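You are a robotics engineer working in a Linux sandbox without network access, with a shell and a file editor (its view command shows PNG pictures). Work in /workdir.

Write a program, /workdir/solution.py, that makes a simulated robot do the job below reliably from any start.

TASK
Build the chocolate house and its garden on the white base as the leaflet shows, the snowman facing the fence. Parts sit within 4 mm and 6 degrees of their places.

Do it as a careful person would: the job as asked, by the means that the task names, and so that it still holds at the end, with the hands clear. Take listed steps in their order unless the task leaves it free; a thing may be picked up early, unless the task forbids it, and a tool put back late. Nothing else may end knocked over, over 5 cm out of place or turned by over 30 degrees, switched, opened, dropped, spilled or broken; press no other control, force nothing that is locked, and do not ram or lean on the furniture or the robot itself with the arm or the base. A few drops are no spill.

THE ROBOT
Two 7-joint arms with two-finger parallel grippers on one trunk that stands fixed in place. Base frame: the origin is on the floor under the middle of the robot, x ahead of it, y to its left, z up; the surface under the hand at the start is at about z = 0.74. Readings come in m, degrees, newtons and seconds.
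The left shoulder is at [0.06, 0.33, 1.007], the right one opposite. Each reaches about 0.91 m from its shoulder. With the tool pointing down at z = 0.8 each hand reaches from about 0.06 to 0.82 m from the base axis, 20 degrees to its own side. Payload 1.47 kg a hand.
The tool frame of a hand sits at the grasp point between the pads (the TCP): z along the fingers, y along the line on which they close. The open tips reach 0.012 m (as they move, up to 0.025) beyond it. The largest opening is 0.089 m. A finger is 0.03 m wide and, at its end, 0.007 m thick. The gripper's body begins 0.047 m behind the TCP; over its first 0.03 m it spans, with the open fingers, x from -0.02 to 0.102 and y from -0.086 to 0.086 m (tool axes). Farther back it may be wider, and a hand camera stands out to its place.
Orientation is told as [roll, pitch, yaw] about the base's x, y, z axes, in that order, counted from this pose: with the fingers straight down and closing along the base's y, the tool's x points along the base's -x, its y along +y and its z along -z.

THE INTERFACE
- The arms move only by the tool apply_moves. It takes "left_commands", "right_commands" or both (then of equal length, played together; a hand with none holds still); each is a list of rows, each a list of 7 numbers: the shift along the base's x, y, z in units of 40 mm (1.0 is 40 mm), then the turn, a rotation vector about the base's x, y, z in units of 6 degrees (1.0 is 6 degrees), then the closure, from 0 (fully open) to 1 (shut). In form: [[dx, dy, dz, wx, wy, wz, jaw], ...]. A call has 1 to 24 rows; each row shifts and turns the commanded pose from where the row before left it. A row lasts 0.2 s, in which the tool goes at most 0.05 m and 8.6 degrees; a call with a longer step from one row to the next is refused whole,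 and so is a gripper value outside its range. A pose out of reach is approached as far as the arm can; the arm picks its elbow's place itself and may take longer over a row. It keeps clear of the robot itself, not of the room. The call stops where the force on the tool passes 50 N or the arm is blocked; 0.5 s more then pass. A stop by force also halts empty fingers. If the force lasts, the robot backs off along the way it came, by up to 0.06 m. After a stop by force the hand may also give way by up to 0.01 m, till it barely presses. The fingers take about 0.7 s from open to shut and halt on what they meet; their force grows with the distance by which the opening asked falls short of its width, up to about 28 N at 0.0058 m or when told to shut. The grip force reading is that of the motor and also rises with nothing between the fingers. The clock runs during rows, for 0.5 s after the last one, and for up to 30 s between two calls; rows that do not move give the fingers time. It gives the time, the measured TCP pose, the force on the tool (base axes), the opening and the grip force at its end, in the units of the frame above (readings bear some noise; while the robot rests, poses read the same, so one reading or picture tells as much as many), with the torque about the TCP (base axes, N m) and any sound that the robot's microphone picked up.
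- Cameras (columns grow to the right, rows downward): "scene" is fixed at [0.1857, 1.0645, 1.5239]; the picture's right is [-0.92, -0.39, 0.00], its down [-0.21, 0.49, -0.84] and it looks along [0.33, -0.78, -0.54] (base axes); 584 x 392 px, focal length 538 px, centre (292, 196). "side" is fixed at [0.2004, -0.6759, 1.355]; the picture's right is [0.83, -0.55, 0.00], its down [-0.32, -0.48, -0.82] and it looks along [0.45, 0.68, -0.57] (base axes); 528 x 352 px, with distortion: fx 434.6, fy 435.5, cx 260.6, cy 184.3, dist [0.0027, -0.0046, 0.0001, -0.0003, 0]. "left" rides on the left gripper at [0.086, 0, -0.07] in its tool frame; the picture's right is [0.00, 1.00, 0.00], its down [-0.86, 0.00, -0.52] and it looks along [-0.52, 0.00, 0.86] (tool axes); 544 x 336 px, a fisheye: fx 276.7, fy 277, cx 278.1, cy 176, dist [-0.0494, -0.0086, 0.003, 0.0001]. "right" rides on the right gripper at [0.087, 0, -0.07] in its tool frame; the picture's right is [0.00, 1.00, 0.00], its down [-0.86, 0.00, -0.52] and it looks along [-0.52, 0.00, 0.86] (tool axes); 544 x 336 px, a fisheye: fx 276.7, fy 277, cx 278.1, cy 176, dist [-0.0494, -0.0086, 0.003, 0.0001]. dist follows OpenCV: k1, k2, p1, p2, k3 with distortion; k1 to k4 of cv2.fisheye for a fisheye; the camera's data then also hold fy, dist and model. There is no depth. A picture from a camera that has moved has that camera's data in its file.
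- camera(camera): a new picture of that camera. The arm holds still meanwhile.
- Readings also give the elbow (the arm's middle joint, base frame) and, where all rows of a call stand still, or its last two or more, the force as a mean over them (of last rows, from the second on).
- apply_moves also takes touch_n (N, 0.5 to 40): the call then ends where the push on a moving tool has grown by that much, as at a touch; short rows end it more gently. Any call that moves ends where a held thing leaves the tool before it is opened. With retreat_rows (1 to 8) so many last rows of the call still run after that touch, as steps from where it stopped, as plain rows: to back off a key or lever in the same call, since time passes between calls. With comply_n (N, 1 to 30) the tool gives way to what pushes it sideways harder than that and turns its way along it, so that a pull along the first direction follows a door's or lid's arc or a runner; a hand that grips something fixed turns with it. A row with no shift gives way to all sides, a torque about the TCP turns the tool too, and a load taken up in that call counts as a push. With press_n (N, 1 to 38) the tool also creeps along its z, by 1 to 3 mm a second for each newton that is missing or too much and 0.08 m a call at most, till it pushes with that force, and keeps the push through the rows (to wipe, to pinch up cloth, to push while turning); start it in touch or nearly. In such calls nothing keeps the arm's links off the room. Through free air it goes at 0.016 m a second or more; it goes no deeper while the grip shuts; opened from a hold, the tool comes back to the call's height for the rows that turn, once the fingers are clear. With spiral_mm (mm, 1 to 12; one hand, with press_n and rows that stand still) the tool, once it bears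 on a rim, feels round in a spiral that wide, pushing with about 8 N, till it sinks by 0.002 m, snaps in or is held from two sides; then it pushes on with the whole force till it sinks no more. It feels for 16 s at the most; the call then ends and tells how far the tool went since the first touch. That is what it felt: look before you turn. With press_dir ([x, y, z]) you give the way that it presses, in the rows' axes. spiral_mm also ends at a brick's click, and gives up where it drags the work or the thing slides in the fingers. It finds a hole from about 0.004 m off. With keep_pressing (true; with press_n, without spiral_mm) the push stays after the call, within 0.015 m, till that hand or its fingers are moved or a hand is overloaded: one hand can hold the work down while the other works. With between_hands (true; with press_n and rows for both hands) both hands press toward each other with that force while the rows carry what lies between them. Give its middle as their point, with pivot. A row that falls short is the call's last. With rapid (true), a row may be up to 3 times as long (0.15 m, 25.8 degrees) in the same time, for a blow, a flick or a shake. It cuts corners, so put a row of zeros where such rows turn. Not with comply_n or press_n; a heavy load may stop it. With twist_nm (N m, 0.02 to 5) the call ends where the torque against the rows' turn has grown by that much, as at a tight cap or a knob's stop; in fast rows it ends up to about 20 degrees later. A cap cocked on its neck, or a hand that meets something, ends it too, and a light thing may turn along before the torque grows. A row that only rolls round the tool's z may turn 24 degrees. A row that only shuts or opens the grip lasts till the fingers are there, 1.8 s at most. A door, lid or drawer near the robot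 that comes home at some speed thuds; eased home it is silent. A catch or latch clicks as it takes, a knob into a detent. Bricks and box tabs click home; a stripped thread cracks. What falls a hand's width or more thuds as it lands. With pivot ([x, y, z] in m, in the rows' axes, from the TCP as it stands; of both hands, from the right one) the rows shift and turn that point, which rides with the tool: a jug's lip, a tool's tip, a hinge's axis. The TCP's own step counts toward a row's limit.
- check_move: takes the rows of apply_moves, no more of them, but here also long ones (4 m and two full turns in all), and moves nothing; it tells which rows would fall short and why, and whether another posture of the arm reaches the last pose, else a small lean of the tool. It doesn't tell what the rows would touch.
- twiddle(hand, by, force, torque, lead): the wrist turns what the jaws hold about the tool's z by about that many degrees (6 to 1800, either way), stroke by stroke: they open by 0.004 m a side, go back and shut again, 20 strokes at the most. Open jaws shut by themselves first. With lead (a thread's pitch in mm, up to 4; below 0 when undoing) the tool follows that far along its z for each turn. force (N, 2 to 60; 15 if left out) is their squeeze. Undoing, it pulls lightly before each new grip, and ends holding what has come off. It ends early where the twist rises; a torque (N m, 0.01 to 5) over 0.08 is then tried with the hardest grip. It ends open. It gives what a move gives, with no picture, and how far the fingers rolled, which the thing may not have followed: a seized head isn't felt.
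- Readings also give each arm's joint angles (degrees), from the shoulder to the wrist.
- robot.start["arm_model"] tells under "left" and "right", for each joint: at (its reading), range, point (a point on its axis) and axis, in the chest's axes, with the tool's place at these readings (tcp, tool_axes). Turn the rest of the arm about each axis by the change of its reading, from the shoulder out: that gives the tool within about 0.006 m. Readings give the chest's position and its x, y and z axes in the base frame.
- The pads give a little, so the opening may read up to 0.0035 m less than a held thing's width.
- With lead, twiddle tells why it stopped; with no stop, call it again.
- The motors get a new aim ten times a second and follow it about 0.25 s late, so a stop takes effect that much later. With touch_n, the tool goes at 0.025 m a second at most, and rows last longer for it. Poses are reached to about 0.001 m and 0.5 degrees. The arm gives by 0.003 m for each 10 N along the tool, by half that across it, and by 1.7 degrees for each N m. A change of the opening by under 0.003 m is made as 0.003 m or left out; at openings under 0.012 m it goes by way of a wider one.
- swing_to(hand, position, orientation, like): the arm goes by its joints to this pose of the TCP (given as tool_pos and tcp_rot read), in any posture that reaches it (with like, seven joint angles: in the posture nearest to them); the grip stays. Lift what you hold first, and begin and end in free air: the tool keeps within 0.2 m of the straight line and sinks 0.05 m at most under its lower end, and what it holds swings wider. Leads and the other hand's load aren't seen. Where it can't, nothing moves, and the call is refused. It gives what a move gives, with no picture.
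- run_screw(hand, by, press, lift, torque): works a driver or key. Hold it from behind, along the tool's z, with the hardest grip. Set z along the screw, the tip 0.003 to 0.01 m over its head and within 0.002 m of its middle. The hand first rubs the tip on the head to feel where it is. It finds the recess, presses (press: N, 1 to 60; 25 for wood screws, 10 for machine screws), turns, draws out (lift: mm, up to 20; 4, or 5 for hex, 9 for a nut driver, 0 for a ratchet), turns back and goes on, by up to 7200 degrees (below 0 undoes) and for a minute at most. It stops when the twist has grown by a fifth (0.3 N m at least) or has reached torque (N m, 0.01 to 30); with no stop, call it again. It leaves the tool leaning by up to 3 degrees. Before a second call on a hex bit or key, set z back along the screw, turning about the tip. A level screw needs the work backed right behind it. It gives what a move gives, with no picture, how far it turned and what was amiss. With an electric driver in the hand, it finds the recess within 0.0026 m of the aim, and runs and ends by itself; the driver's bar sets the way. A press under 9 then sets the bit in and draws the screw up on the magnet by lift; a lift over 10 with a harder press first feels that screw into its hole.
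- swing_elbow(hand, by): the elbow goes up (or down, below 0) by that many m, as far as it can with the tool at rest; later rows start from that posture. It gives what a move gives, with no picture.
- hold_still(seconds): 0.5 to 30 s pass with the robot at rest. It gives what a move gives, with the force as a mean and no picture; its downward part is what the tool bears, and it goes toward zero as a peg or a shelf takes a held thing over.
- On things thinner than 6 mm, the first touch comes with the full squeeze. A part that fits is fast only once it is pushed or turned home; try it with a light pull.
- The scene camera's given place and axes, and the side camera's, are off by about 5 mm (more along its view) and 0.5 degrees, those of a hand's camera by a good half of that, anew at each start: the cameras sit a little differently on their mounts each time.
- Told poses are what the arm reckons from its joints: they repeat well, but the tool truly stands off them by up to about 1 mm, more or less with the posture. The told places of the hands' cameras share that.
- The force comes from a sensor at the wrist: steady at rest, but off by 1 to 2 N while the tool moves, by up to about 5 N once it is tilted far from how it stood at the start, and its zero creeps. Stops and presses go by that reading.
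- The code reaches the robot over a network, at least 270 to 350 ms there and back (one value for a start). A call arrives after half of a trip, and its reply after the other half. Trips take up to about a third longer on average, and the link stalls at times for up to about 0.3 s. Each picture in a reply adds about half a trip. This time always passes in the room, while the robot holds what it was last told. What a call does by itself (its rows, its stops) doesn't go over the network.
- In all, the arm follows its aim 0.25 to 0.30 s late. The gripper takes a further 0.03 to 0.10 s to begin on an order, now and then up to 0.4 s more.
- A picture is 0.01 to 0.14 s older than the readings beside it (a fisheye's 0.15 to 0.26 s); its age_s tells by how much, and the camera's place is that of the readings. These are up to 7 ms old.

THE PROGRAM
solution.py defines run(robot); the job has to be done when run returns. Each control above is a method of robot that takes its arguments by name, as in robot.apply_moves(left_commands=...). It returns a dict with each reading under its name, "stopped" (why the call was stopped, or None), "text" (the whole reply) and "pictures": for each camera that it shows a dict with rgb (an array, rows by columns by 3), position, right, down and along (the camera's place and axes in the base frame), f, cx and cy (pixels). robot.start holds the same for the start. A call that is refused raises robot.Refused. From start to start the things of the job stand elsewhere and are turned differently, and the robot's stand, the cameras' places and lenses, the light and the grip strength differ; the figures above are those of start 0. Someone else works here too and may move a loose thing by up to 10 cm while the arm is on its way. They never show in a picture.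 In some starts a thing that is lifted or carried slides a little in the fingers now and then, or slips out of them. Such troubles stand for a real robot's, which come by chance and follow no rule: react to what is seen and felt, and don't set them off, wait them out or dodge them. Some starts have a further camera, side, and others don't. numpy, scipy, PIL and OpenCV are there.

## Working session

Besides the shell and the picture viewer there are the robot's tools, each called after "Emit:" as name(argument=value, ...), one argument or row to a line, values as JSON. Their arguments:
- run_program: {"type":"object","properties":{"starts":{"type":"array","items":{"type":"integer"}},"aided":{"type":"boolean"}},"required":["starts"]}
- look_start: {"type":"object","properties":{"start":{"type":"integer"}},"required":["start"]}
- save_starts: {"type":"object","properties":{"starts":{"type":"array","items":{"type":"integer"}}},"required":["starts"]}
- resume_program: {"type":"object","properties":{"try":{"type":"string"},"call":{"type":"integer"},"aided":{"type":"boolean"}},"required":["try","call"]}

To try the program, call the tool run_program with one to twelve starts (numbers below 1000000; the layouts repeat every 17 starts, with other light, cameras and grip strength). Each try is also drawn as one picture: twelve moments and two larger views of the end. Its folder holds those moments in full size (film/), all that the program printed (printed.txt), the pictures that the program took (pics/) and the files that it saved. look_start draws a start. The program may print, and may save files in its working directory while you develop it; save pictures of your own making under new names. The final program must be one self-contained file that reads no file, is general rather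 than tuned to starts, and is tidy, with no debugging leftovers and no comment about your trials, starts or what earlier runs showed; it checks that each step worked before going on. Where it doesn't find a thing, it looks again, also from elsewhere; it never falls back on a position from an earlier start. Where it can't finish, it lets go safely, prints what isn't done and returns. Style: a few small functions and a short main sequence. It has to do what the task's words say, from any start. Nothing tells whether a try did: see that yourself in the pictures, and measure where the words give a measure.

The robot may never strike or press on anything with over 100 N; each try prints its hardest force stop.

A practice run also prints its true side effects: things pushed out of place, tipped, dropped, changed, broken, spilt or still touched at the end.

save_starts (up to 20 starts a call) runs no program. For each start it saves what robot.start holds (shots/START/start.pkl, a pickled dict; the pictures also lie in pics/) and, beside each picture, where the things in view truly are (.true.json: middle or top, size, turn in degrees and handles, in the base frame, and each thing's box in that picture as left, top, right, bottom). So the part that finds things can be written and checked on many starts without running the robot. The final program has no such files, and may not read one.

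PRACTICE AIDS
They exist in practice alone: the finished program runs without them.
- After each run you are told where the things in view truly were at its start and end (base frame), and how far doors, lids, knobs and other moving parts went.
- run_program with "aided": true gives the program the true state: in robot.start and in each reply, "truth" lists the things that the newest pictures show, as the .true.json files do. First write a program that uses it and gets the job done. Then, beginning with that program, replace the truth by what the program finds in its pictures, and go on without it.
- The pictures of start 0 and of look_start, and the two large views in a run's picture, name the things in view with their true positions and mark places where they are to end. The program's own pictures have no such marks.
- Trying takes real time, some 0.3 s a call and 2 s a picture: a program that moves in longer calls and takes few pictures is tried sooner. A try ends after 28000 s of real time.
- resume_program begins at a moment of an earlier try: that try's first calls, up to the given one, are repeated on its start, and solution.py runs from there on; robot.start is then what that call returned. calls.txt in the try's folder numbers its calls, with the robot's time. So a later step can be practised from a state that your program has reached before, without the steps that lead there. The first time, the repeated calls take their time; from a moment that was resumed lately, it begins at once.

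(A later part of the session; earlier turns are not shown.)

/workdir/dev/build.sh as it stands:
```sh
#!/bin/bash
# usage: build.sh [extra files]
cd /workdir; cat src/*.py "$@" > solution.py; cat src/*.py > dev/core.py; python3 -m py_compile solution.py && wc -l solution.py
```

```bash
cd /workdir; cat src/h_job.py; cat dev/hook.py dev/limit.py
```

```text
# ---------------------------------------------------------------- taking a part

def grasp(move):
    return move.part.pose @ move.start_turn @ move.hold.pose


def approach(scene, move):
    """Bring the hand before a part and measure it from two sides; tell whether it lies as the move assumes."""
    arm, part, planned = move.arm, move.part, move.part.pose

    def as_planned(views):
        faced = part.kind.face(part, views, scene.things) or not move.final
        return faced and move.hold in part.holds and norm(gap(planned, part.pose)) < 15

    front, off = (planned[:3, 1], 30) if part.kind is HEADS else (grasp(move)[:3, 0], 90)
    arm.opening = move.hold.opening
    aside = scene.look_at(arm, part.middle, [bearing(front) - off, bearing(front) + off])
    scene.measure(part, [aside], 12 if part.upright else 3)
    if not as_planned([aside]):
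        return False
    arm.travel(grasp(move) @ shift(0, 0, -45))
    ahead = arm.look()
    if part.upright:
        scene.measure(part, [ahead], 4)
    scene.measure(part, [ahead, aside], 2)
    return as_planned([ahead, aside])


def pick(scene, move):
    """Take a part and lift it clear. A soft one is held tighter only where it has stayed behind again and again."""
    arm, part, hold, tool = move.arm, move.part, move.hold, grasp(move)
    if arm.line(tool, stride=10, touch_n=7):
        arm.line(shift(0, 0, 1.2) @ arm.pose)
        if not part.upright and arm.line(shift(0, 0, 1.2) @ tool, stride=1, touch_n=5):
            arm.line(shift(0, 0, 0.6) @ arm.pose)
    reached = norm(gap(arm.pose, tool)) < 3.5
    if reached:
        arm.grip(hold.width - 0.5 * np.clip(part.misses - 1, 0, 2) if part.kind.soft else 0)
        part.misses += 1
    if not (reached and (arm.grips(hold.width) or part.kind.soft)):
        arm.draw_back(hold.opening)
        raise Trouble(f"the {part.name} wasn't caught")
    arm.look()
    arm.part, arm.hold, part.origin = part, hold, part.state
    part.carrier = Thing("pads", None, np.eye(4), arm)
    part.local = twist(untwist(inv(arm.pose) @ tool) * (1, 0, 1, 0, 1, 0)) @ inv(hold.pose)
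    arm.line(shift(0, 0, 14) @ arm.pose, stride=5)
    arm.line(shift(0, 0, 100) @ arm.pose)
    check_hold(scene, arm, arm.look())
    part.misses = 0


def follow_slip(scene, part, view, share):
    """While a pinched part's model fits poorly, shift and then swivel it between the pads, if that clearly helps."""
    pads = part.carrier
    for spans, poor in (((3, 0.5, 3, 0.2, 0, 0.2), 0.8), ((3, 1, 3, 2, 10, 2), 0.6)):
        if share < poor:
            before, found = pads.state, fit(pads, [view], scene.things, spans, [part])
            pads.state, share = (pads.state, found) if found > share + 0.2 else (before, share)
    return share


def follow_roll(body, view):
    """Roll a held body's model, where its hole clearly shows that it has rolled between the pads."""
    centre = body.pose @ shift(*BALL)
    hollow = Thing("hollow", HOLLOW, centre)
    if fit(hollow, [view], [], (0, 0, 0, 8, 8, 0)) > PRESENT:
        roll = untwist(inv(centre) @ hollow.pose)
        body.pose = centre @ twist(roll * (abs(roll) > (1, 1, 1, 1.5, 5, 1))) @ shift(*-BALL)


def check_hold(scene, arm, view):
    """See that the part is still in the hand, and how it lies there."""
    part = arm.part
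    if part.upright and part.kind in (*SNOWMAN, ROOFS):
        spans = (5, 1, 6, 0, 2, 0) if part.kind is ROOFS else (0, 0, 7, 0, 0, 0)
        matches = [part.match([view], scene.things, spans, slid) for slid in (0, 10)]
        part.pose = max(matches, key=lambda match: match[0])[1]
    share = fit(part.carrier, [view], scene.things, (0, 0.5, 0, 0.2, 0, 0.2), [part])
    if part.upright and part.kind is BODIES:
        follow_roll(part, view)
    if not part.upright and (part.kind.soft or arm.hold in part.kind.fallen):
        share = follow_slip(scene, part, view, share)
    if part.kind.soft:
        held = face_wafer(part, [view], scene.things) if part.kind is WAFERS else share > PRESENT
    else:
        held = abs(arm.width - arm.hold.width) < 3 or arm.grips(arm.hold.width)
    if not held:
        raise Lost(arm.release())


def drag(scene, part):
    """Pull a part that can't be gripped where it lies out into the open, under the fingertips."""
    step = way_out(scene, part)
    arm, tool = finger_on(scene, part, step)
    arm.opening = 0
    scene.use(arm)
    arm.travel(shift(0, 0, 15) @ tool)
    arm.line(shift(0, 0, -2) @ tool, stride=0.7, touch_n=4)
    arm.play([np.r_[step / 20, 0, 0, 0]] * 20, press_n=3, press_dir=[0, 0, -1], touch_n=10)
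    arm.line(shift(0, 0, 45) @ arm.pose, stride=10)
    part.pose = shift(*step) @ part.pose
    raise Lost(part)


# ---------------------------------------------------------------- setting it in its place

HOVER, JAMMED = 32.0, 3.2
AIMS = (0, 0), (0, 2.5), (0, 0), (0.7, 0.3), (-0.7, -0.3), (0, -2.5), (0, 0.7), (0, -0.7)


def seat_pose(move):
    return move.carrier.pose @ move.seat if move.carrier else move.seat


def seat_axes(move):
    """The axes along which a part is aimed and lowered."""
    return seat_pose(move)[:3, :3] if move.carrier else np.eye(3)


def tool_for(move, place):
    """Where the tool must be for the held part to stand so far off its seat."""
    return shift(*seat_axes(move) @ place) @ seat_pose(move) @ inv(move.part.pose) @ move.arm.pose


def offset(move):
    """How far the part is shifted and turned off its seat."""
    return (gap(seat_pose(move), move.part.pose).reshape(2, 3) @ seat_axes(move)).ravel()


def sight(scene, move, doubt):
    """Look at the held part and the base together."""
    view = move.arm.look()
    check_hold(scene, move.arm, view)
    if move.carrier:
        scene.measure(move.carrier, [view], doubt)


def aim(scene, move, place):
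    """Bring the held part exactly to a place over its seat."""
    for _ in range(3):
        sight(scene, move, 4)
        error = offset(move) - np.r_[place, 0, 0, 0]
        move.arm.nudge(tool_for(move, place))
        if norm(error[:2]) < 1.5 and norm(error[3:]) < 1.2:
            return


def lower(scene, move, feel_round):
    """Lower the held part till it bears, feeling round for the opening if asked; tell whether it went in."""
    arm, part, kind, down = move.arm, move.part, move.part.kind, -seat_axes(move)[:, 2]
    arm.line(shift(*down * (offset(move)[2] + 1)) @ arm.pose, stride=1.5, touch_n=4 if kind.soft else 7)
    if kind in SNOWMAN:
        check_hold(scene, arm, arm.look())
    if offset(move)[2] > kind.depth + 1.5:
        part.pose = shift(*down * (offset(move)[2] - kind.depth)) @ part.pose
    if feel_round and offset(move)[2] > kind.depth - 2.5:
        arm.play([np.zeros(6)] * 2, press_n=10, spiral_mm=3, press_dir=down.tolist())
    return offset(move)[2] < kind.depth - 2.5 or not move.carrier


def set_in(scene, move):
    """Put the held part into its seat; where it bears too soon, try again a little to the side.

    A part that has slid in the fingers bears too soon as well: a touch on the rim, well aside, tells by how much."""
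    arm, kind = move.arm, move.part.kind
    slide = kind.slide * move.final
    for attempt, (x, y) in enumerate(AIMS):
        aim(scene, move, (x, y, HOVER) if not slide else (-slide, 0, HOVER))
        if lower(scene, move, attempt > 2 and abs(y) < 1 and not kind.soft and not slide):
            if slide:
                height = offset(move)[2] + 0.7
                arm.line(tool_for(move, (-slide, 0, height)), tool_for(move, (-0.5, 0, height)), stride=1, touch_n=5)
            return
        arm.line(shift(*seat_axes(move)[:, 2] * (HOVER - offset(move)[2])) @ arm.pose, stride=5)
    raise Trouble(f"the {kind.name} would not go in")


def place(scene, move):
    """Carry the held part to its seat, set it in, let go and see that it stays."""
    arm, part, kind = move.arm, move.part, move.part.kind
    rise = scene.base.pose[:3, :3] @ kind.slant * max(25, scene.table + 95 - seat_pose(move)[2, 3])
    over = (-kind.slide * move.final, 0, HOVER)
    scene.use(arm)
    arm.travel(shift(*rise) @ tool_for(move, over))
    sight(scene, move, 12)
    arm.line(shift(*rise) @ tool_for(move, over), tool_for(move, over), stride=10, touch_n=7)
    set_in(scene, move)
    arm.release()
    part.state = move.carrier, move.seat, bool(move.carrier) or move.seat[2, 2] > 0.99
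    view = arm.look()
    if move.carrier:
        fit(move.carrier, [view], scene.things, move.carrier.spans(3))
    share, part.pose = part.match([view], scene.things, part.spans(3))
    if share < PRESENT:
        raise Lost(part)
    scene.settle(part)


def note_seat(scene, part):
    """Note in which seat a part has been let go, if in any; tell whether it has."""
    telling, play = part.shape.telling | (part.kind is HEADS), 6 if part.kind.slots else 3.5
    for seat, spin in itertools.product(vacant(scene, part.kind), part.kind.turns):
        error = untwist(inv(scene.base.pose @ seat @ spin) @ part.pose)
        there = norm(error[:3]) < play and error[2] < JAMMED and norm(error[3:] * telling) < 5
        if there and all(arm.part is not part for arm in scene.arms):
            part.state, part.seat = (scene.base, seat @ spin, True), seat
    return part.seat is not None


# ---------------------------------------------------------------- the job

def build(scene, kind):
    """Fill a vacant seat with a part of this kind. Tell whether that went smoothly."""
    part, seat = choose(scene, kind)
    for _ in range(24):
        if note_seat(scene, part):
            return not part.setbacks
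        move = plan(scene, part, seat)
        if move is NO_MOVE and part.carrier:
            break
        attempt = move.arm, move.hold, bool(move.carrier)
        try:
            if move is NO_MOVE:
                drag(scene, part)
            elif move.arm.part:
                place(scene, move)
            elif approach(scene, move):
                pick(scene, move)
        except Lost as lost:
            part.setbacks[attempt] += 0.3
            scene.find_again(lost.thing)
        except Trouble:
            part.setbacks[attempt] += 5 if move.arm and move.arm.part else 1
    raise Trouble(f"the {part.name} would not go into its place")


def inspect(scene):
    """Look at the work from three sides, and find whatever has left its seat."""
    views = scene.look_round(scene.base.middle)
    fit(scene.base, views, scene.things, scene.base.spans(12))
    for part in [thing for thing in scene.things if isinstance(thing, Part) and thing.seat is not None]:
        shown = sum(len(view.outline(part, scene.things)[0]) for view in views)
        share, pose = part.match(views, scene.things, part.spans(3) + (0, 0, 4 * bool(part.setbacks), 0, 0, 0))
        if shown > 40 and (share < 0.35 or gap(part.pose, pose)[2] > JAMMED):
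            part.seat, part.pose = None, part.pose if share < 0.35 else pose
            scene.find_again(part)
            note_seat(scene, part)


def unbuilt(scene):
    return [kind for kind in STEPS for _ in vacant(scene, kind)]


def withdraw(scene):
    """Set down whatever is still held, and take both hands away."""
    for arm in sorted(scene.arms, key=lambda arm: arm.pose[2, 3]):
        for rest in rests(scene, arm.part) if arm.part else []:
            move = route(scene, arm.part, [first_stand(scene, arm.part), rest]) if arm.part else NO_MOVE
            with contextlib.suppress(Trouble):
                if move.arm:
                    place(scene, move)
        with contextlib.suppress(Trouble):
            arm.park()


def run(robot):
    scene = Scene(robot)
    try:
        scene.explore()
        for _ in range(30):
            if unbuilt(scene) and not (build(scene, unbuilt(scene)[0]) and unbuilt(scene)):
                inspect(scene)
    except (Trouble, robot.Refused) as trouble:
        print(f"Stopped: {trouble}.")
    withdraw(scene)
    if unbuilt(scene):
        print("Not in place:", ", ".join(kind.name for kind in unbuilt(scene)))


# ======== dev hook
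import pickle as _pk, time as _time, traceback as _tb
np.set_printoptions(precision=2, suppress=True, linewidth=200)
NOTES=[]; LOG=[]; STATES={}; _views=[]; _t0=_time.time(); _CLOCK=[0]; _ROB=[None]
_SH={id(v):k for k,v in list(globals().items()) if isinstance(v,Shape)}
_KN={id(v):k for k,v in list(globals().items()) if isinstance(v,Kind)}
def _th(t): return (t.name,_SH.get(id(t.shape)),None if t.pose is None else t.pose.copy())
_logf=open('log.txt','w')
def dbg(*a): print('%.0f'%_CLOCK[0],*a,file=_logf,flush=True)
class _Rob:
    def __init__(s,r): s._r=r; s.start=r.start; s.Refused=r.Refused; s.last=r.start; s.n=0; s.npic=0
    def __getattr__(s,n):
        f=getattr(s._r,n)
        def g(**k):
            try: r=f(**k)
            except s.Refused as e: dbg('   refused',n,str(e)[:200]); raise
            s.n+=1
            if n=='camera': s.pic=r; s.npic+=1
            elif 'time_s' in r:
                s.last=r; _CLOCK[0]=r['time_s']
                ex=[l for l in r['text'].split('\n') if l and not l.startswith(('left_','right_','chest','time_s','left joints','right joints','truth','stops so far'))]
                if ex: dbg('   call',s.n,n,{a:b for a,b in k.items() if 'commands' not in a and a!='press_dir'},' | '.join(ex).replace('the force on the tool changed by as much as was asked; the commanded pose now lies on the row\'s line, as far along as the tool got','TOUCH')[:300])
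            return r
        return g
_look=Arm.look
def _look2(self,*a,**k):
    v=_look(self,*a,**k); r=self.robot.pic; p=r['pictures'][self.side]
    v.idx=len(_views); v.truth=r.get('truth'); v.call=self.robot.n
    _views.append(dict(png=cv2.imencode('.png',p['rgb'])[1],pic={k:x for k,x in p.items() if k!='rgb'},camera=v.camera.copy(),tool=v.hand.pose.copy(),width=self.width,side=self.side,truth=v.truth,call=v.call,t=_CLOCK[0]))
    return v
Arm.look=_look2
_fit=fit
def fit(thing,views,others,spans,traced=None,**k):
    things=traced or [thing]; p0=thing.pose; before=[_th(t) for t in things]; sh=_fit(thing,views,others,spans,traced,**k)
    LOG.append(dict(before=before,after=[_th(t) for t in things],views=[v.idx for v in views],others=[_th(t) for t in others if t not in things],spans=spans,frame=p0,share=sh))
    dbg('   fit#%d'%(len(LOG)-1),thing.name,len(things),'v',[v.idx for v in views],'share %.2f'%sh,untwist(inv(p0)@thing.pose))
    return sh
_TN={'gable':'gable wall','side wall':'side wall','door':'door slab','tree':'fir tree','fence':'fence panel','roof':'roof slab','candy stick':'candy stick',"snowman's body":'snowman body','wafer':'wafer roll','base':'snow base'}
def _tr(part,truth):
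    ts=[t for t in truth or [] if t['name']==_TN.get(part.name)]
    if not ts: return None
    t=min(ts,key=lambda t:norm(np.array(t['centre'])*1e3-part.middle))
    return '%s tilt %s/%.0f dyaw %.1f'%(((np.array(t['centre'])*1e3-part.middle)@part.pose[:3,:3]).round(1),t['tilt'],np.degrees(np.arccos(part.pose[2,2].clip(-1,1))),(t['yaw']-bearing(part.pose[:3,0])+90)%180-90)
def _wrap(owner,name,after,before=None):
    f=owner[name] if isinstance(owner,dict) else getattr(owner,name)
    def g(*a,**k):
        t0=_time.process_time()
        if before: before(*a)
        try: r=f(*a,**k)
        except Trouble as e:
            if not getattr(e,'told',0): e.told=1; dbg('TROUBLE in',name,e); NOTES.append('<%d %s: %s>'%(_CLOCK[0],name,str(e).replace('is not where it was','lost')[4:]))
            raise
        if after: after(r,_time.process_time()-t0,*a)
        return r
    if isinstance(owner,dict): owner[name]=g
    else: setattr(owner,name,g)
def _state(sc):
    return dict(origins=[(None if not getattr(t,'origin',None) else (sc.things.index(t.origin[0]) if t.origin[0] else None,)+tuple(t.origin[1:])) for t in sc.things],table=sc.table,mounts=[(a.mount,a.told_mount,a.opening) for a in sc.arms],
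      things=[(t.name,_KN[id(t.kind)] if isinstance(t,Part) else None,_SH[id(t.shape)],t.local if t.carrier in sc.things else t.pose,sc.things.index(t.carrier) if t.carrier in sc.things else None,t.upright,
               next((i for i,s in enumerate(t.kind.seats) if s is t.seat),None) if isinstance(t,Part) else None) for t in sc.things])
def _restore(sc,st):
    G=globals(); sc.table=st['table']; sc.things=[]
    for a,(m,t,o) in zip(sc.arms,st['mounts']): a.mount,a.told_mount,a.opening=m,t,o
    for n,k,sh,loc,c,up,seat in st['things']:
        t=Part(G[k],loc) if k else Thing(n,G[sh],loc); t.upright=up; sc.things.append(t)
        if seat is not None: t.seat=t.kind.seats[seat]
    for t,row in zip(sc.things,st['things']): t.carrier=None if row[4] is None else sc.things[row[4]]
    sc.base=sc.things[0]
def _save(sc,label): STATES[_ROB[0].n]=(label,_state(sc))
_G=globals(); _tries=[0]
_wrap(_G,'build',lambda r,dt,sc,k:dbg('DONE',k.name),lambda sc,k:(_save(sc,k.name),dbg('BUILD',k.name,'after call',_ROB[0].n)))
_wrap(_G,'plan',lambda m,dt,sc,p,s:dbg('plan NONE') if m.arm is None else dbg('plan',p.name,m.arm.side,'cost %.2f hold %d'%(m.cost,p.holds.index(m.hold)),'final' if m.final else 'rest '+('slot' if m.carrier else 'table' if m.seat[2,2]>.99 else 'lying'),'held' if m.arm.part else '','%.1fs'%dt))
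_wrap(_G,'approach',lambda r,dt,sc,m:dbg('approach',r,'truth',_tr(m.part,_views[-1]['truth'])))
_wrap(_G,'pick',None)
_wrap(_G,'drag',None,lambda sc,p:(dbg('DRAG',p.name),NOTES.append('drag')))
_wrap(_G,'way_out',lambda r,dt,*a:dbg('  way',r,dt))
_wrap(Arm,'grips',lambda r,dt,a,w:dbg('  grips',r,'%.1f mm %.1f N'%(a.width,_ROB[0].last[a.side+'_grip_force'])))
_wrap(_G,'check_hold',lambda r,dt,sc,a,v:dbg('  truth-held',_tr(a.part,v.truth),'w %.1f sq %.1f'%(a.width,_ROB[0].last[a.side+'_grip_force'])))
_wrap(_G,'aim',lambda r,dt,sc,m,p:dbg('aimed',offset(m)))
def _low(r,dt,sc,m,f): _tries[0]+=1; dbg('lowered',r,offset(m),np.array(_ROB[0].last[m.arm.side+'_wrist_force']))
_wrap(_G,'lower',_low)
def _set(r,dt,sc,m): NOTES.append('%s%s%s%d'%('' if m.final else '*' if m.carrier else '^' if m.seat[2,2]>.99 else '_',m.part.name[-4:],m.arm.side[0].upper(),_tries[0])); dbg('set',offset(m))
_wrap(_G,'set_in',_set,lambda *a:_tries.__setitem__(0,0))
_wrap(_G,'place',lambda r,dt,sc,m:dbg('placed',offset(m),'truth',_tr(m.part,_views[-1]['truth'])))
_wrap(_G,'feel_height',lambda r,dt,*a:dbg('felt %.2f'%r))
_wrap(_G,'calibrate',lambda r,dt,a,b:dbg('calibrated',a.side,untwist(inv(a.told_mount)@a.mount),untwist(b.pose)))
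_wrap(Scene,'find',lambda r,dt,sc,t,v,*a:dbg('found',t.name,untwist(t.pose),'upright' if t.upright else 'FALLEN','%.1fs'%dt,'truth',_tr(t,sum([x['truth'] or [] for x in _views[-3:]],[]))),lambda sc,t,v,*a:(dbg('find',t.name,'views',[x.idx for x in v]),LOG.append(dict(find=sc.things.index(t),state=_state(sc),views=[x.idx for x in v],share=0,after=[],before=[],others=[]))))
_wrap(Scene,'look_round',None,lambda sc,p:(dbg('look round',p),NOTES.append('o')))
_wrap(_G,'inspect',None,lambda sc:dbg('INSPECT'))
_run=run
def run(robot):
    R=_ROB[0]=_Rob(robot)
    try: (globals().get('experiment') or _run)(R)
    except Exception: print(_tb.format_exc()[-600:])
    print(' '.join(NOTES)); print('calls',R.n,'pics',R.npic,'sim %.0f real %.0f cpu %.0f'%(_CLOCK[0],_time.time()-_t0,_time.process_time()))
    _pk.dump(dict(views=_views,fits=LOG,states=STATES),open('rec.pkl','wb'))
def _ln(r,dt,a,*goals):
    g=gap(a.pose,goals[-1])
    if (r or norm(g)>2) and _INPICK[0]: dbg('   line short',g,np.array(_ROB[0].last[a.side+'_wrist_force']),np.array(_ROB[0].last[a.side+'_torque']))
_INPICK=[0]; _wrap(Arm,'line',_ln); _wrap(_G,'pick',lambda *a:_INPICK.__setitem__(0,0),lambda *a:_INPICK.__setitem__(0,1))


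_p=plan
def plan(*a):
    if _CLOCK[0]>2600: raise Trouble('out of time')
    return _p(*a)
```

```bash
cd /workdir; dev/build.sh dev/hook.py dev/x_roof.py
```

```text
1966 solution.py
```

Emit:
run_program(
  starts=[7,14,3,11,16,8],
)

```text
start 7: the program ran to its end; ended at 626 s after 256 calls; force stops 0; side effects: none; picture: runs/030_start7/film.png
truly, at the start (base frame, m): snow base middle [0.455, 0.027, 0.748], turned 12.0 degrees; gable wall middle [0.529, 0.34, 0.796], turned -53.0 degrees; gable wall middle [0.495, 0.315, 0.796], turned -53.0 degrees; side wall middle [0.462, 0.29, 0.776], turned -53.0 degrees; side wall middle [0.428, 0.264, 0.776], turned -53.0 degrees; door slab middle [0.395, 0.239, 0.774], turned -53.0 degrees; fir tree middle [0.649, -0.168, 0.79], turned -90.0 degrees; fir tree middle [0.649, -0.262, 0.79], turned -90.0 degrees; fence panel middle [0.605, -0.168, 0.766], turned -90.0 degrees; fence panel middle [0.605, -0.262, 0.766], turned -90.0 degrees; roof slab middle [0.714, -0.005, 0.755], turned 176.0 degrees; candy stick middle [0.553, -0.143, 0.776], turned -90.0 degrees; roof slab middle [0.697, 0.173, 0.755], turned -163.0 degrees; candy stick middle [0.553, -0.189, 0.776], turned -90.0 degrees; wafer roll middle [0.495, -0.215, 0.762], turned 0.0 degrees; snowman body middle [0.41, -0.141, 0.759], turned -56.0 degrees
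truly, at the end (base frame, m): snow base middle [0.455, 0.027, 0.748], turned 12.0 degrees; gable wall middle [0.529, 0.34, 0.796], turned -53.0 degrees; gable wall middle [0.495, 0.315, 0.796], turned -53.0 degrees; side wall middle [0.462, 0.29, 0.776], turned -53.0 degrees; side wall middle [0.428, 0.264, 0.776], turned -53.0 degrees; door slab middle [0.395, 0.239, 0.774], turned -53.0 degrees; fir tree middle [0.649, -0.168, 0.79], turned -90.0 degrees; fir tree middle [0.649, -0.262, 0.79], turned -90.0 degrees; fence panel middle [0.605, -0.168, 0.766], turned -90.0 degrees; fence panel middle [0.605, -0.262, 0.766], turned -90.0 degrees; roof slab middle [0.713, -0.006, 0.755], turned 177.0 degrees; candy stick middle [0.553, -0.143, 0.776], turned -90.0 degrees; roof slab middle [0.555, -0.06, 0.768], turned 3.0 degrees; candy stick middle [0.553, -0.189, 0.776], turned -90.0 degrees; wafer roll middle [0.495, -0.215, 0.762], turned 0.0 degrees; snowman body middle [0.41, -0.141, 0.759], turned -56.0 degrees

 DROP o up1.00 OK 0 up1.00 <319 approach: roof lost> o o 
 DROP o o up0.99 OK 0 up0.99 
 DROP o up0.96 OK 0 up0.96
calls 254 pics 54 sim 626 real 958 cpu 106

start 14: the program ran to its end; ended at 873 s after 367 calls; force stops 0; side effects: none; picture: runs/030_start14/film.png
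truly, at the start (base frame, m): snow base middle [0.579, 0.043, 0.748], turned -90.0 degrees; gable wall middle [0.63, 0.278, 0.796], turned -94.0 degrees; gable wall middle [0.588, 0.281, 0.796], turned -94.0 degrees; side wall middle [0.546, 0.285, 0.776], turned -94.0 degrees; side wall middle [0.505, 0.288, 0.776], turned -94.0 degrees; door slab middle [0.463, 0.291, 0.774], turned -94.0 degrees; fir tree middle [0.657, -0.203, 0.79], turned -94.0 degrees; fir tree middle [0.651, -0.297, 0.79], turned -94.0 degrees; fence panel middle [0.613, -0.2, 0.766], turned -94.0 degrees; fence panel middle [0.607, -0.294, 0.766], turned -94.0 degrees; roof slab middle [0.754, -0.095, 0.755], turned -166.0 degrees; candy stick middle [0.562, -0.172, 0.776], turned -94.0 degrees; roof slab middle [0.764, 0.192, 0.755], turned 1.0 degrees; candy stick middle [0.559, -0.218, 0.776], turned -94.0 degrees; wafer roll middle [0.5, -0.24, 0.762], turned -4.0 degrees; snowman body middle [0.407, 0.078, 0.759], turned 36.0 degrees
truly, at the end (base frame, m): snow base middle [0.579, 0.043, 0.748], turned -90.0 degrees; gable wall middle [0.63, 0.278, 0.796], turned -94.0 degrees; gable wall middle [0.588, 0.281, 0.796], turned -94.0 degrees; side wall middle [0.546, 0.285, 0.776], turned -94.0 degrees; side wall middle [0.505, 0.288, 0.776], turned -94.0 degrees; door slab middle [0.463, 0.291, 0.774], turned -94.0 degrees; fir tree middle [0.657, -0.203, 0.79], turned -94.0 degrees; fir tree middle [0.651, -0.297, 0.79], turned -94.0 degrees; fence panel middle [0.612, -0.2, 0.766], turned -94.0 degrees; fence panel middle [0.607, -0.294, 0.766], turned -94.0 degrees; roof slab middle [0.517, 0.037, 0.773], turned -166.0 degrees; candy stick middle [0.576, -0.194, 0.764],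 turned -147.0 degrees; roof slab middle [0.552, -0.206, 0.779], turned 19.0 degrees; candy stick middle [0.539, -0.243, 0.761], turned -40.0 degrees; wafer roll middle [0.499, -0.251, 0.762], turned 177.0 degrees; snowman body middle [0.407, 0.078, 0.759], turned 36.0 degrees

 DROP o o up1.00 OK 0 up1.00 o o 
 DROP o up0.99 OK 0 up0.99 
 DROP o o up1.00 OK 0 up1.00
calls 366 pics 99 sim 873 real 1296 cpu 161

start 3: the program ran to its end; ended at 989 s after 410 calls; force stops 0; side effects: none; picture: runs/030_start3/film.png
truly, at the start (base frame, m): snow base middle [0.443, 0.152, 0.748], turned -7.0 degrees; gable wall middle [0.753, 0.353, 0.796], turned -90.0 degrees; gable wall middle [0.711, 0.353, 0.796], turned -90.0 degrees; side wall middle [0.669, 0.353, 0.776], turned -90.0 degrees; side wall middle [0.627, 0.353, 0.776], turned -90.0 degrees; door slab middle [0.585, 0.354, 0.774], turned -90.0 degrees; fir tree middle [0.645, -0.114, 0.79], turned -107.0 degrees; fir tree middle [0.617, -0.203, 0.79], turned -107.0 degrees; fence panel middle [0.603, -0.1, 0.766], turned -107.0 degrees; fence panel middle [0.575, -0.19, 0.766], turned -107.0 degrees; roof slab middle [0.744, 0.041, 0.755], turned 178.0 degrees; candy stick middle [0.561, -0.061, 0.776], turned -107.0 degrees; roof slab middle [0.71, 0.197, 0.755], turned -167.0 degrees; candy stick middle [0.547, -0.105, 0.776], turned -107.0 degrees; wafer roll middle [0.483, -0.112, 0.762], turned -17.0 degrees; snowman body middle [0.492, -0.29, 0.759], turned -4.0 degrees
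truly, at the end (base frame, m): snow base middle [0.443, 0.152, 0.748], turned -7.0 degrees; gable wall middle [0.753, 0.353, 0.796], turned -90.0 degrees; gable wall middle [0.711, 0.353, 0.796], turned -90.0 degrees; side wall middle [0.669, 0.353, 0.776], turned -90.0 degrees; side wall middle [0.627, 0.353, 0.776], turned -90.0 degrees; door slab middle [0.585, 0.354, 0.774], turned -90.0 degrees; fir tree middle [0.645, -0.114, 0.79], turned -107.0 degrees; fir tree middle [0.617, -0.203, 0.79], turned -107.0 degrees; fence panel middle [0.603, -0.1, 0.766], turned -107.0 degrees; fence panel middle [0.575, -0.19, 0.766], turned -107.0 degrees; roof slab middle [0.745, 0.041, 0.755], turned 177.0 degrees; candy stick middle [0.561, -0.061, 0.776], turned -107.0 degrees; roof slab middle [0.664, 0.16, 0.755], turned 180.0 degrees; candy stick middle [0.547, -0.105, 0.776], turned -107.0 degrees; wafer roll middle [0.483, -0.112, 0.762], turned -17.0 degrees; snowman body middle [0.492, -0.29, 0.759], turned -4.0 degrees

 DROP o o up1.00 OK 0 up1.00 
 DROP o o up1.00 OK 0 up1.00 
 DROP o o o up-0.83 _roofR1 <828 place: roof lost> o OK 149 up1.00 
 DROP o o up1.00 OK 0 up1.00
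calls 410 pics 97 sim 989 real 1450 cpu 197

start 11: the program ran to its end; ended at 819 s after 334 calls; force stops 0; side effects: none; picture: runs/030_start11/film.png
truly, at the start (base frame, m): snow base middle [0.608, 0.012, 0.748], turned -85.0 degrees; gable wall middle [0.646, 0.248, 0.796], turned -98.0 degrees; gable wall middle [0.605, 0.254, 0.796], turned -98.0 degrees; side wall middle [0.563, 0.259, 0.776], turned -98.0 degrees; side wall middle [0.521, 0.265, 0.776], turned -98.0 degrees; door slab middle [0.48, 0.271, 0.774], turned -98.0 degrees; fir tree middle [0.648, -0.22, 0.79], turned -76.0 degrees; fir tree middle [0.67, -0.311, 0.79], turned -76.0 degrees; fence panel middle [0.605, -0.231, 0.766], turned -76.0 degrees; fence panel middle [0.628, -0.322, 0.766], turned -76.0 degrees; roof slab middle [0.77, -0.075, 0.755], turned -180.0 degrees; candy stick middle [0.548, -0.219, 0.776], turned -76.0 degrees; roof slab middle [0.769, 0.087, 0.755], turned -179.0 degrees; candy stick middle [0.56, -0.264, 0.776], turned -76.0 degrees; wafer roll middle [0.509, -0.303, 0.762], turned 14.0 degrees; snowman body middle [0.744, -0.332, 0.759], turned 173.0 degrees
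truly, at the end (base frame, m): snow base middle [0.607, 0.013, 0.748], turned -85.0 degrees; gable wall middle [0.646, 0.25, 0.796], turned -98.0 degrees; gable wall middle [0.609, 0.255, 0.796], turned -98.0 degrees; side wall middle [0.563, 0.26, 0.776], turned -98.0 degrees; side wall middle [0.521, 0.266, 0.776], turned -98.0 degrees; door slab middle [0.48, 0.272, 0.774], turned -98.0 degrees; fir tree middle [0.646, -0.228, 0.791], turned -75.0 degrees; fir tree middle [0.67, -0.311, 0.79], turned -76.0 degrees; fence panel middle [0.605, -0.231, 0.766], turned -76.0 degrees; fence panel middle [0.628, -0.322, 0.766], turned -76.0 degrees; roof slab middle [0.77, -0.075, 0.755], turned -180.0 degrees; candy stick middle [0.548, -0.219, 0.776], turned -76.0 degrees; roof slab middle [0.666, -0.149, 0.765], turned 94.0 degrees; candy stick middle [0.56, -0.264, 0.776], turned -76.0 degrees; wafer roll middle [0.509, -0.303, 0.762], turned 14.0 degrees; snowman body middle [0.744, -0.332, 0.759], turned 173.0 degrees

 DROP o up1.00 OK 0 up1.00 
 DROP o o up-0.09 drag <553 drag: roof lost> o OK 129 up0.98 
 DROP o up0.97 OK 0 up0.97 
 DROP o up1.00 OK 0 up1.00
calls 334 pics 86 sim 819 real 1284 cpu 161

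start 16: the program ran to its end; ended at 600 s after 267 calls; force stops 0; side effects: none; picture: runs/030_start16/film.png
truly, at the start (base frame, m): snow base middle [0.446, 0.053, 0.748], turned -177.0 degrees; gable wall middle [0.592, 0.3, 0.796], turned -98.0 degrees; gable wall middle [0.55, 0.305, 0.796], turned -98.0 degrees; side wall middle [0.508, 0.311, 0.776], turned -98.0 degrees; side wall middle [0.467, 0.317, 0.776], turned -98.0 degrees; door slab middle [0.425, 0.323, 0.774], turned -98.0 degrees; fir tree middle [0.678, -0.207, 0.79], turned -94.0 degrees; fir tree middle [0.672, -0.3, 0.79], turned -94.0 degrees; fence panel middle [0.634, -0.204, 0.766], turned -94.0 degrees; fence panel middle [0.628, -0.298, 0.766], turned -94.0 degrees; roof slab middle [0.673, -0.015, 0.755], turned -156.0 degrees; candy stick middle [0.584, -0.175, 0.776], turned -94.0 degrees; roof slab middle [0.689, 0.196, 0.755], turned -166.0 degrees; candy stick middle [0.581, -0.221, 0.776], turned -94.0 degrees; wafer roll middle [0.521, -0.244, 0.762], turned -4.0 degrees; snowman body middle [0.34, -0.112, 0.759], turned 43.0 degrees
truly, at the end (base frame, m): snow base middle [0.446, 0.054, 0.748], turned -177.0 degrees; gable wall middle [0.592, 0.3, 0.796], turned -98.0 degrees; gable wall middle [0.55, 0.305, 0.796], turned -98.0 degrees; side wall middle [0.508, 0.311, 0.776], turned -98.0 degrees; side wall middle [0.467, 0.317, 0.776], turned -98.0 degrees; door slab middle [0.425, 0.323, 0.774], turned -98.0 degrees; fir tree middle [0.678, -0.207, 0.79], turned -94.0 degrees; fir tree middle [0.672, -0.3, 0.79], turned -94.0 degrees; fence panel middle [0.634, -0.204, 0.766], turned -94.0 degrees; fence panel middle [0.628,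 -0.298, 0.766], turned -94.0 degrees; roof slab middle [0.675, -0.015, 0.755], turned -158.0 degrees; candy stick middle [0.584, -0.175, 0.776], turned -94.0 degrees; roof slab middle [0.594, 0.059, 0.766], turned -9.0 degrees; candy stick middle [0.581, -0.221, 0.776], turned -94.0 degrees; wafer roll middle [0.521, -0.244, 0.762], turned -4.0 degrees; snowman body middle [0.34, -0.112, 0.759], turned 43.0 degrees

 DROP o o up0.98 OK 0 up0.98 
 DROP o up1.00 OK 0 up1.00 
 DROP o o up1.00 OK 0 up1.00 
 DROP o up0.94 OK 0 up0.94
calls 266 pics 56 sim 600 real 951 cpu 110

start 8: the program ran to its end; ended at 603 s after 272 calls; force stops 0; side effects: none; picture: runs/030_start8/film.png
truly, at the start (base frame, m): snow base middle [0.498, 0.077, 0.748], turned 6.0 degrees; gable wall middle [0.575, 0.283, 0.796], turned -100.0 degrees; gable wall middle [0.534, 0.29, 0.796], turned -100.0 degrees; side wall middle [0.492, 0.297, 0.776], turned -100.0 degrees; side wall middle [0.451, 0.304, 0.776], turned -100.0 degrees; door slab middle [0.41, 0.311, 0.774], turned -100.0 degrees; fir tree middle [0.705, -0.156, 0.79], turned -92.0 degrees; fir tree middle [0.703, -0.25, 0.79], turned -92.0 degrees; fence panel middle [0.661, -0.155, 0.766], turned -92.0 degrees; fence panel middle [0.659, -0.249, 0.766], turned -92.0 degrees; roof slab middle [0.717, -0.017, 0.755], turned -180.0 degrees; candy stick middle [0.61, -0.128, 0.776], turned -92.0 degrees; roof slab middle [0.717, 0.136, 0.755], turned 177.0 degrees; candy stick middle [0.609, -0.174, 0.776], turned -92.0 degrees; wafer roll middle [0.55, -0.199, 0.762], turned -2.0 degrees; snowman body middle [0.561, -0.353, 0.759], turned 1.0 degrees
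truly, at the end (base frame, m): snow base middle [0.498, 0.077, 0.748], turned 6.0 degrees; gable wall middle [0.575, 0.283, 0.796], turned -100.0 degrees; gable wall middle [0.534, 0.29, 0.796], turned -100.0 degrees; side wall middle [0.492, 0.297, 0.776], turned -100.0 degrees; side wall middle [0.451, 0.304, 0.776], turned -100.0 degrees; door slab middle [0.41, 0.311, 0.774], turned -100.0 degrees; fir tree middle [0.705, -0.156, 0.79], turned -91.0 degrees; fir tree middle [0.703, -0.25, 0.79], turned -91.0 degrees; fence panel middle [0.661, -0.155, 0.766], turned -91.0 degrees; fence panel middle [0.659, -0.249, 0.766], turned -91.0 degrees; roof slab middle [0.717, -0.017, 0.755], turned -180.0 degrees; candy stick middle [0.61, -0.129, 0.776], turned -91.0 degrees; roof slab middle [0.598, 0.063, 0.771], turned 48.0 degrees; candy stick middle [0.609, -0.175, 0.776], turned -91.0 degrees; wafer roll middle [0.55, -0.2, 0.762], turned -1.0 degrees; snowman body middle [0.561, -0.353, 0.759], turned 1.0 degrees

 DROP o o up0.98 OK 0 up0.98 
 DROP o up1.00 OK 0 up1.00 
 DROP o o up1.00 OK 0 up1.00 
 DROP o up1.00 OK 0 up1.00
calls 272 pics 56 sim 603 real 928 cpu 102
```

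```bash
cd /workdir; grep -E "plan|found|TROUBLE|DROP|grips|placed" runs/030_start3/log.txt | tail -22; dev/build.sh dev/hook.py dev/limit.py
```

```text
309 plan roof left cost 1.05 hold 12 final  0.2s
309 plan roof left cost 1.05 hold 12 final  0.2s
348   grips True 23.5 mm 26.0 N
360 DROP [465.12  12.41 866.78]
432 found roof [ 423.37   -8.53  739.91    0.      0.   -176.45] upright 13.2s truth None
432 plan roof right cost 0.61 hold 10 final  0.1s
432 plan roof right cost 0.61 hold 10 final  0.1s
466   grips True 23.5 mm 25.9 N
479 DROP [580.84  77.47 929.12]
707 found roof [ 806.76   77.29  769.85 -171.87    1.25   52.64] FALLEN 63.5s truth None
707 plan roof right cost 12.77 hold 14 rest lying  6.8s
753 plan roof right cost 12.80 hold 23 rest lying  7.8s
788   grips True 10.1 mm 25.9 N
793 plan roof right cost 11.55 hold 23 rest lying held 6.8s
828 TROUBLE in place the roof is not where it was
857 found roof [ 351.04 -191.49  739.91    0.     -0.    133.43] upright 3.6s truth None
857 plan roof right cost 0.77 hold 6 final  0.1s
857 plan roof right cost 1.23 hold 6 final  0.1s
890   grips True 23.5 mm 26.0 N
903 DROP [570.76 162.81 904.32]
976 found roof [664.65 159.53 739.91  -0.     0.   179.92] upright 12.9s truth None
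976 plan roof left cost 1.52 hold 0 final  0.1s
1939 solution.py
```

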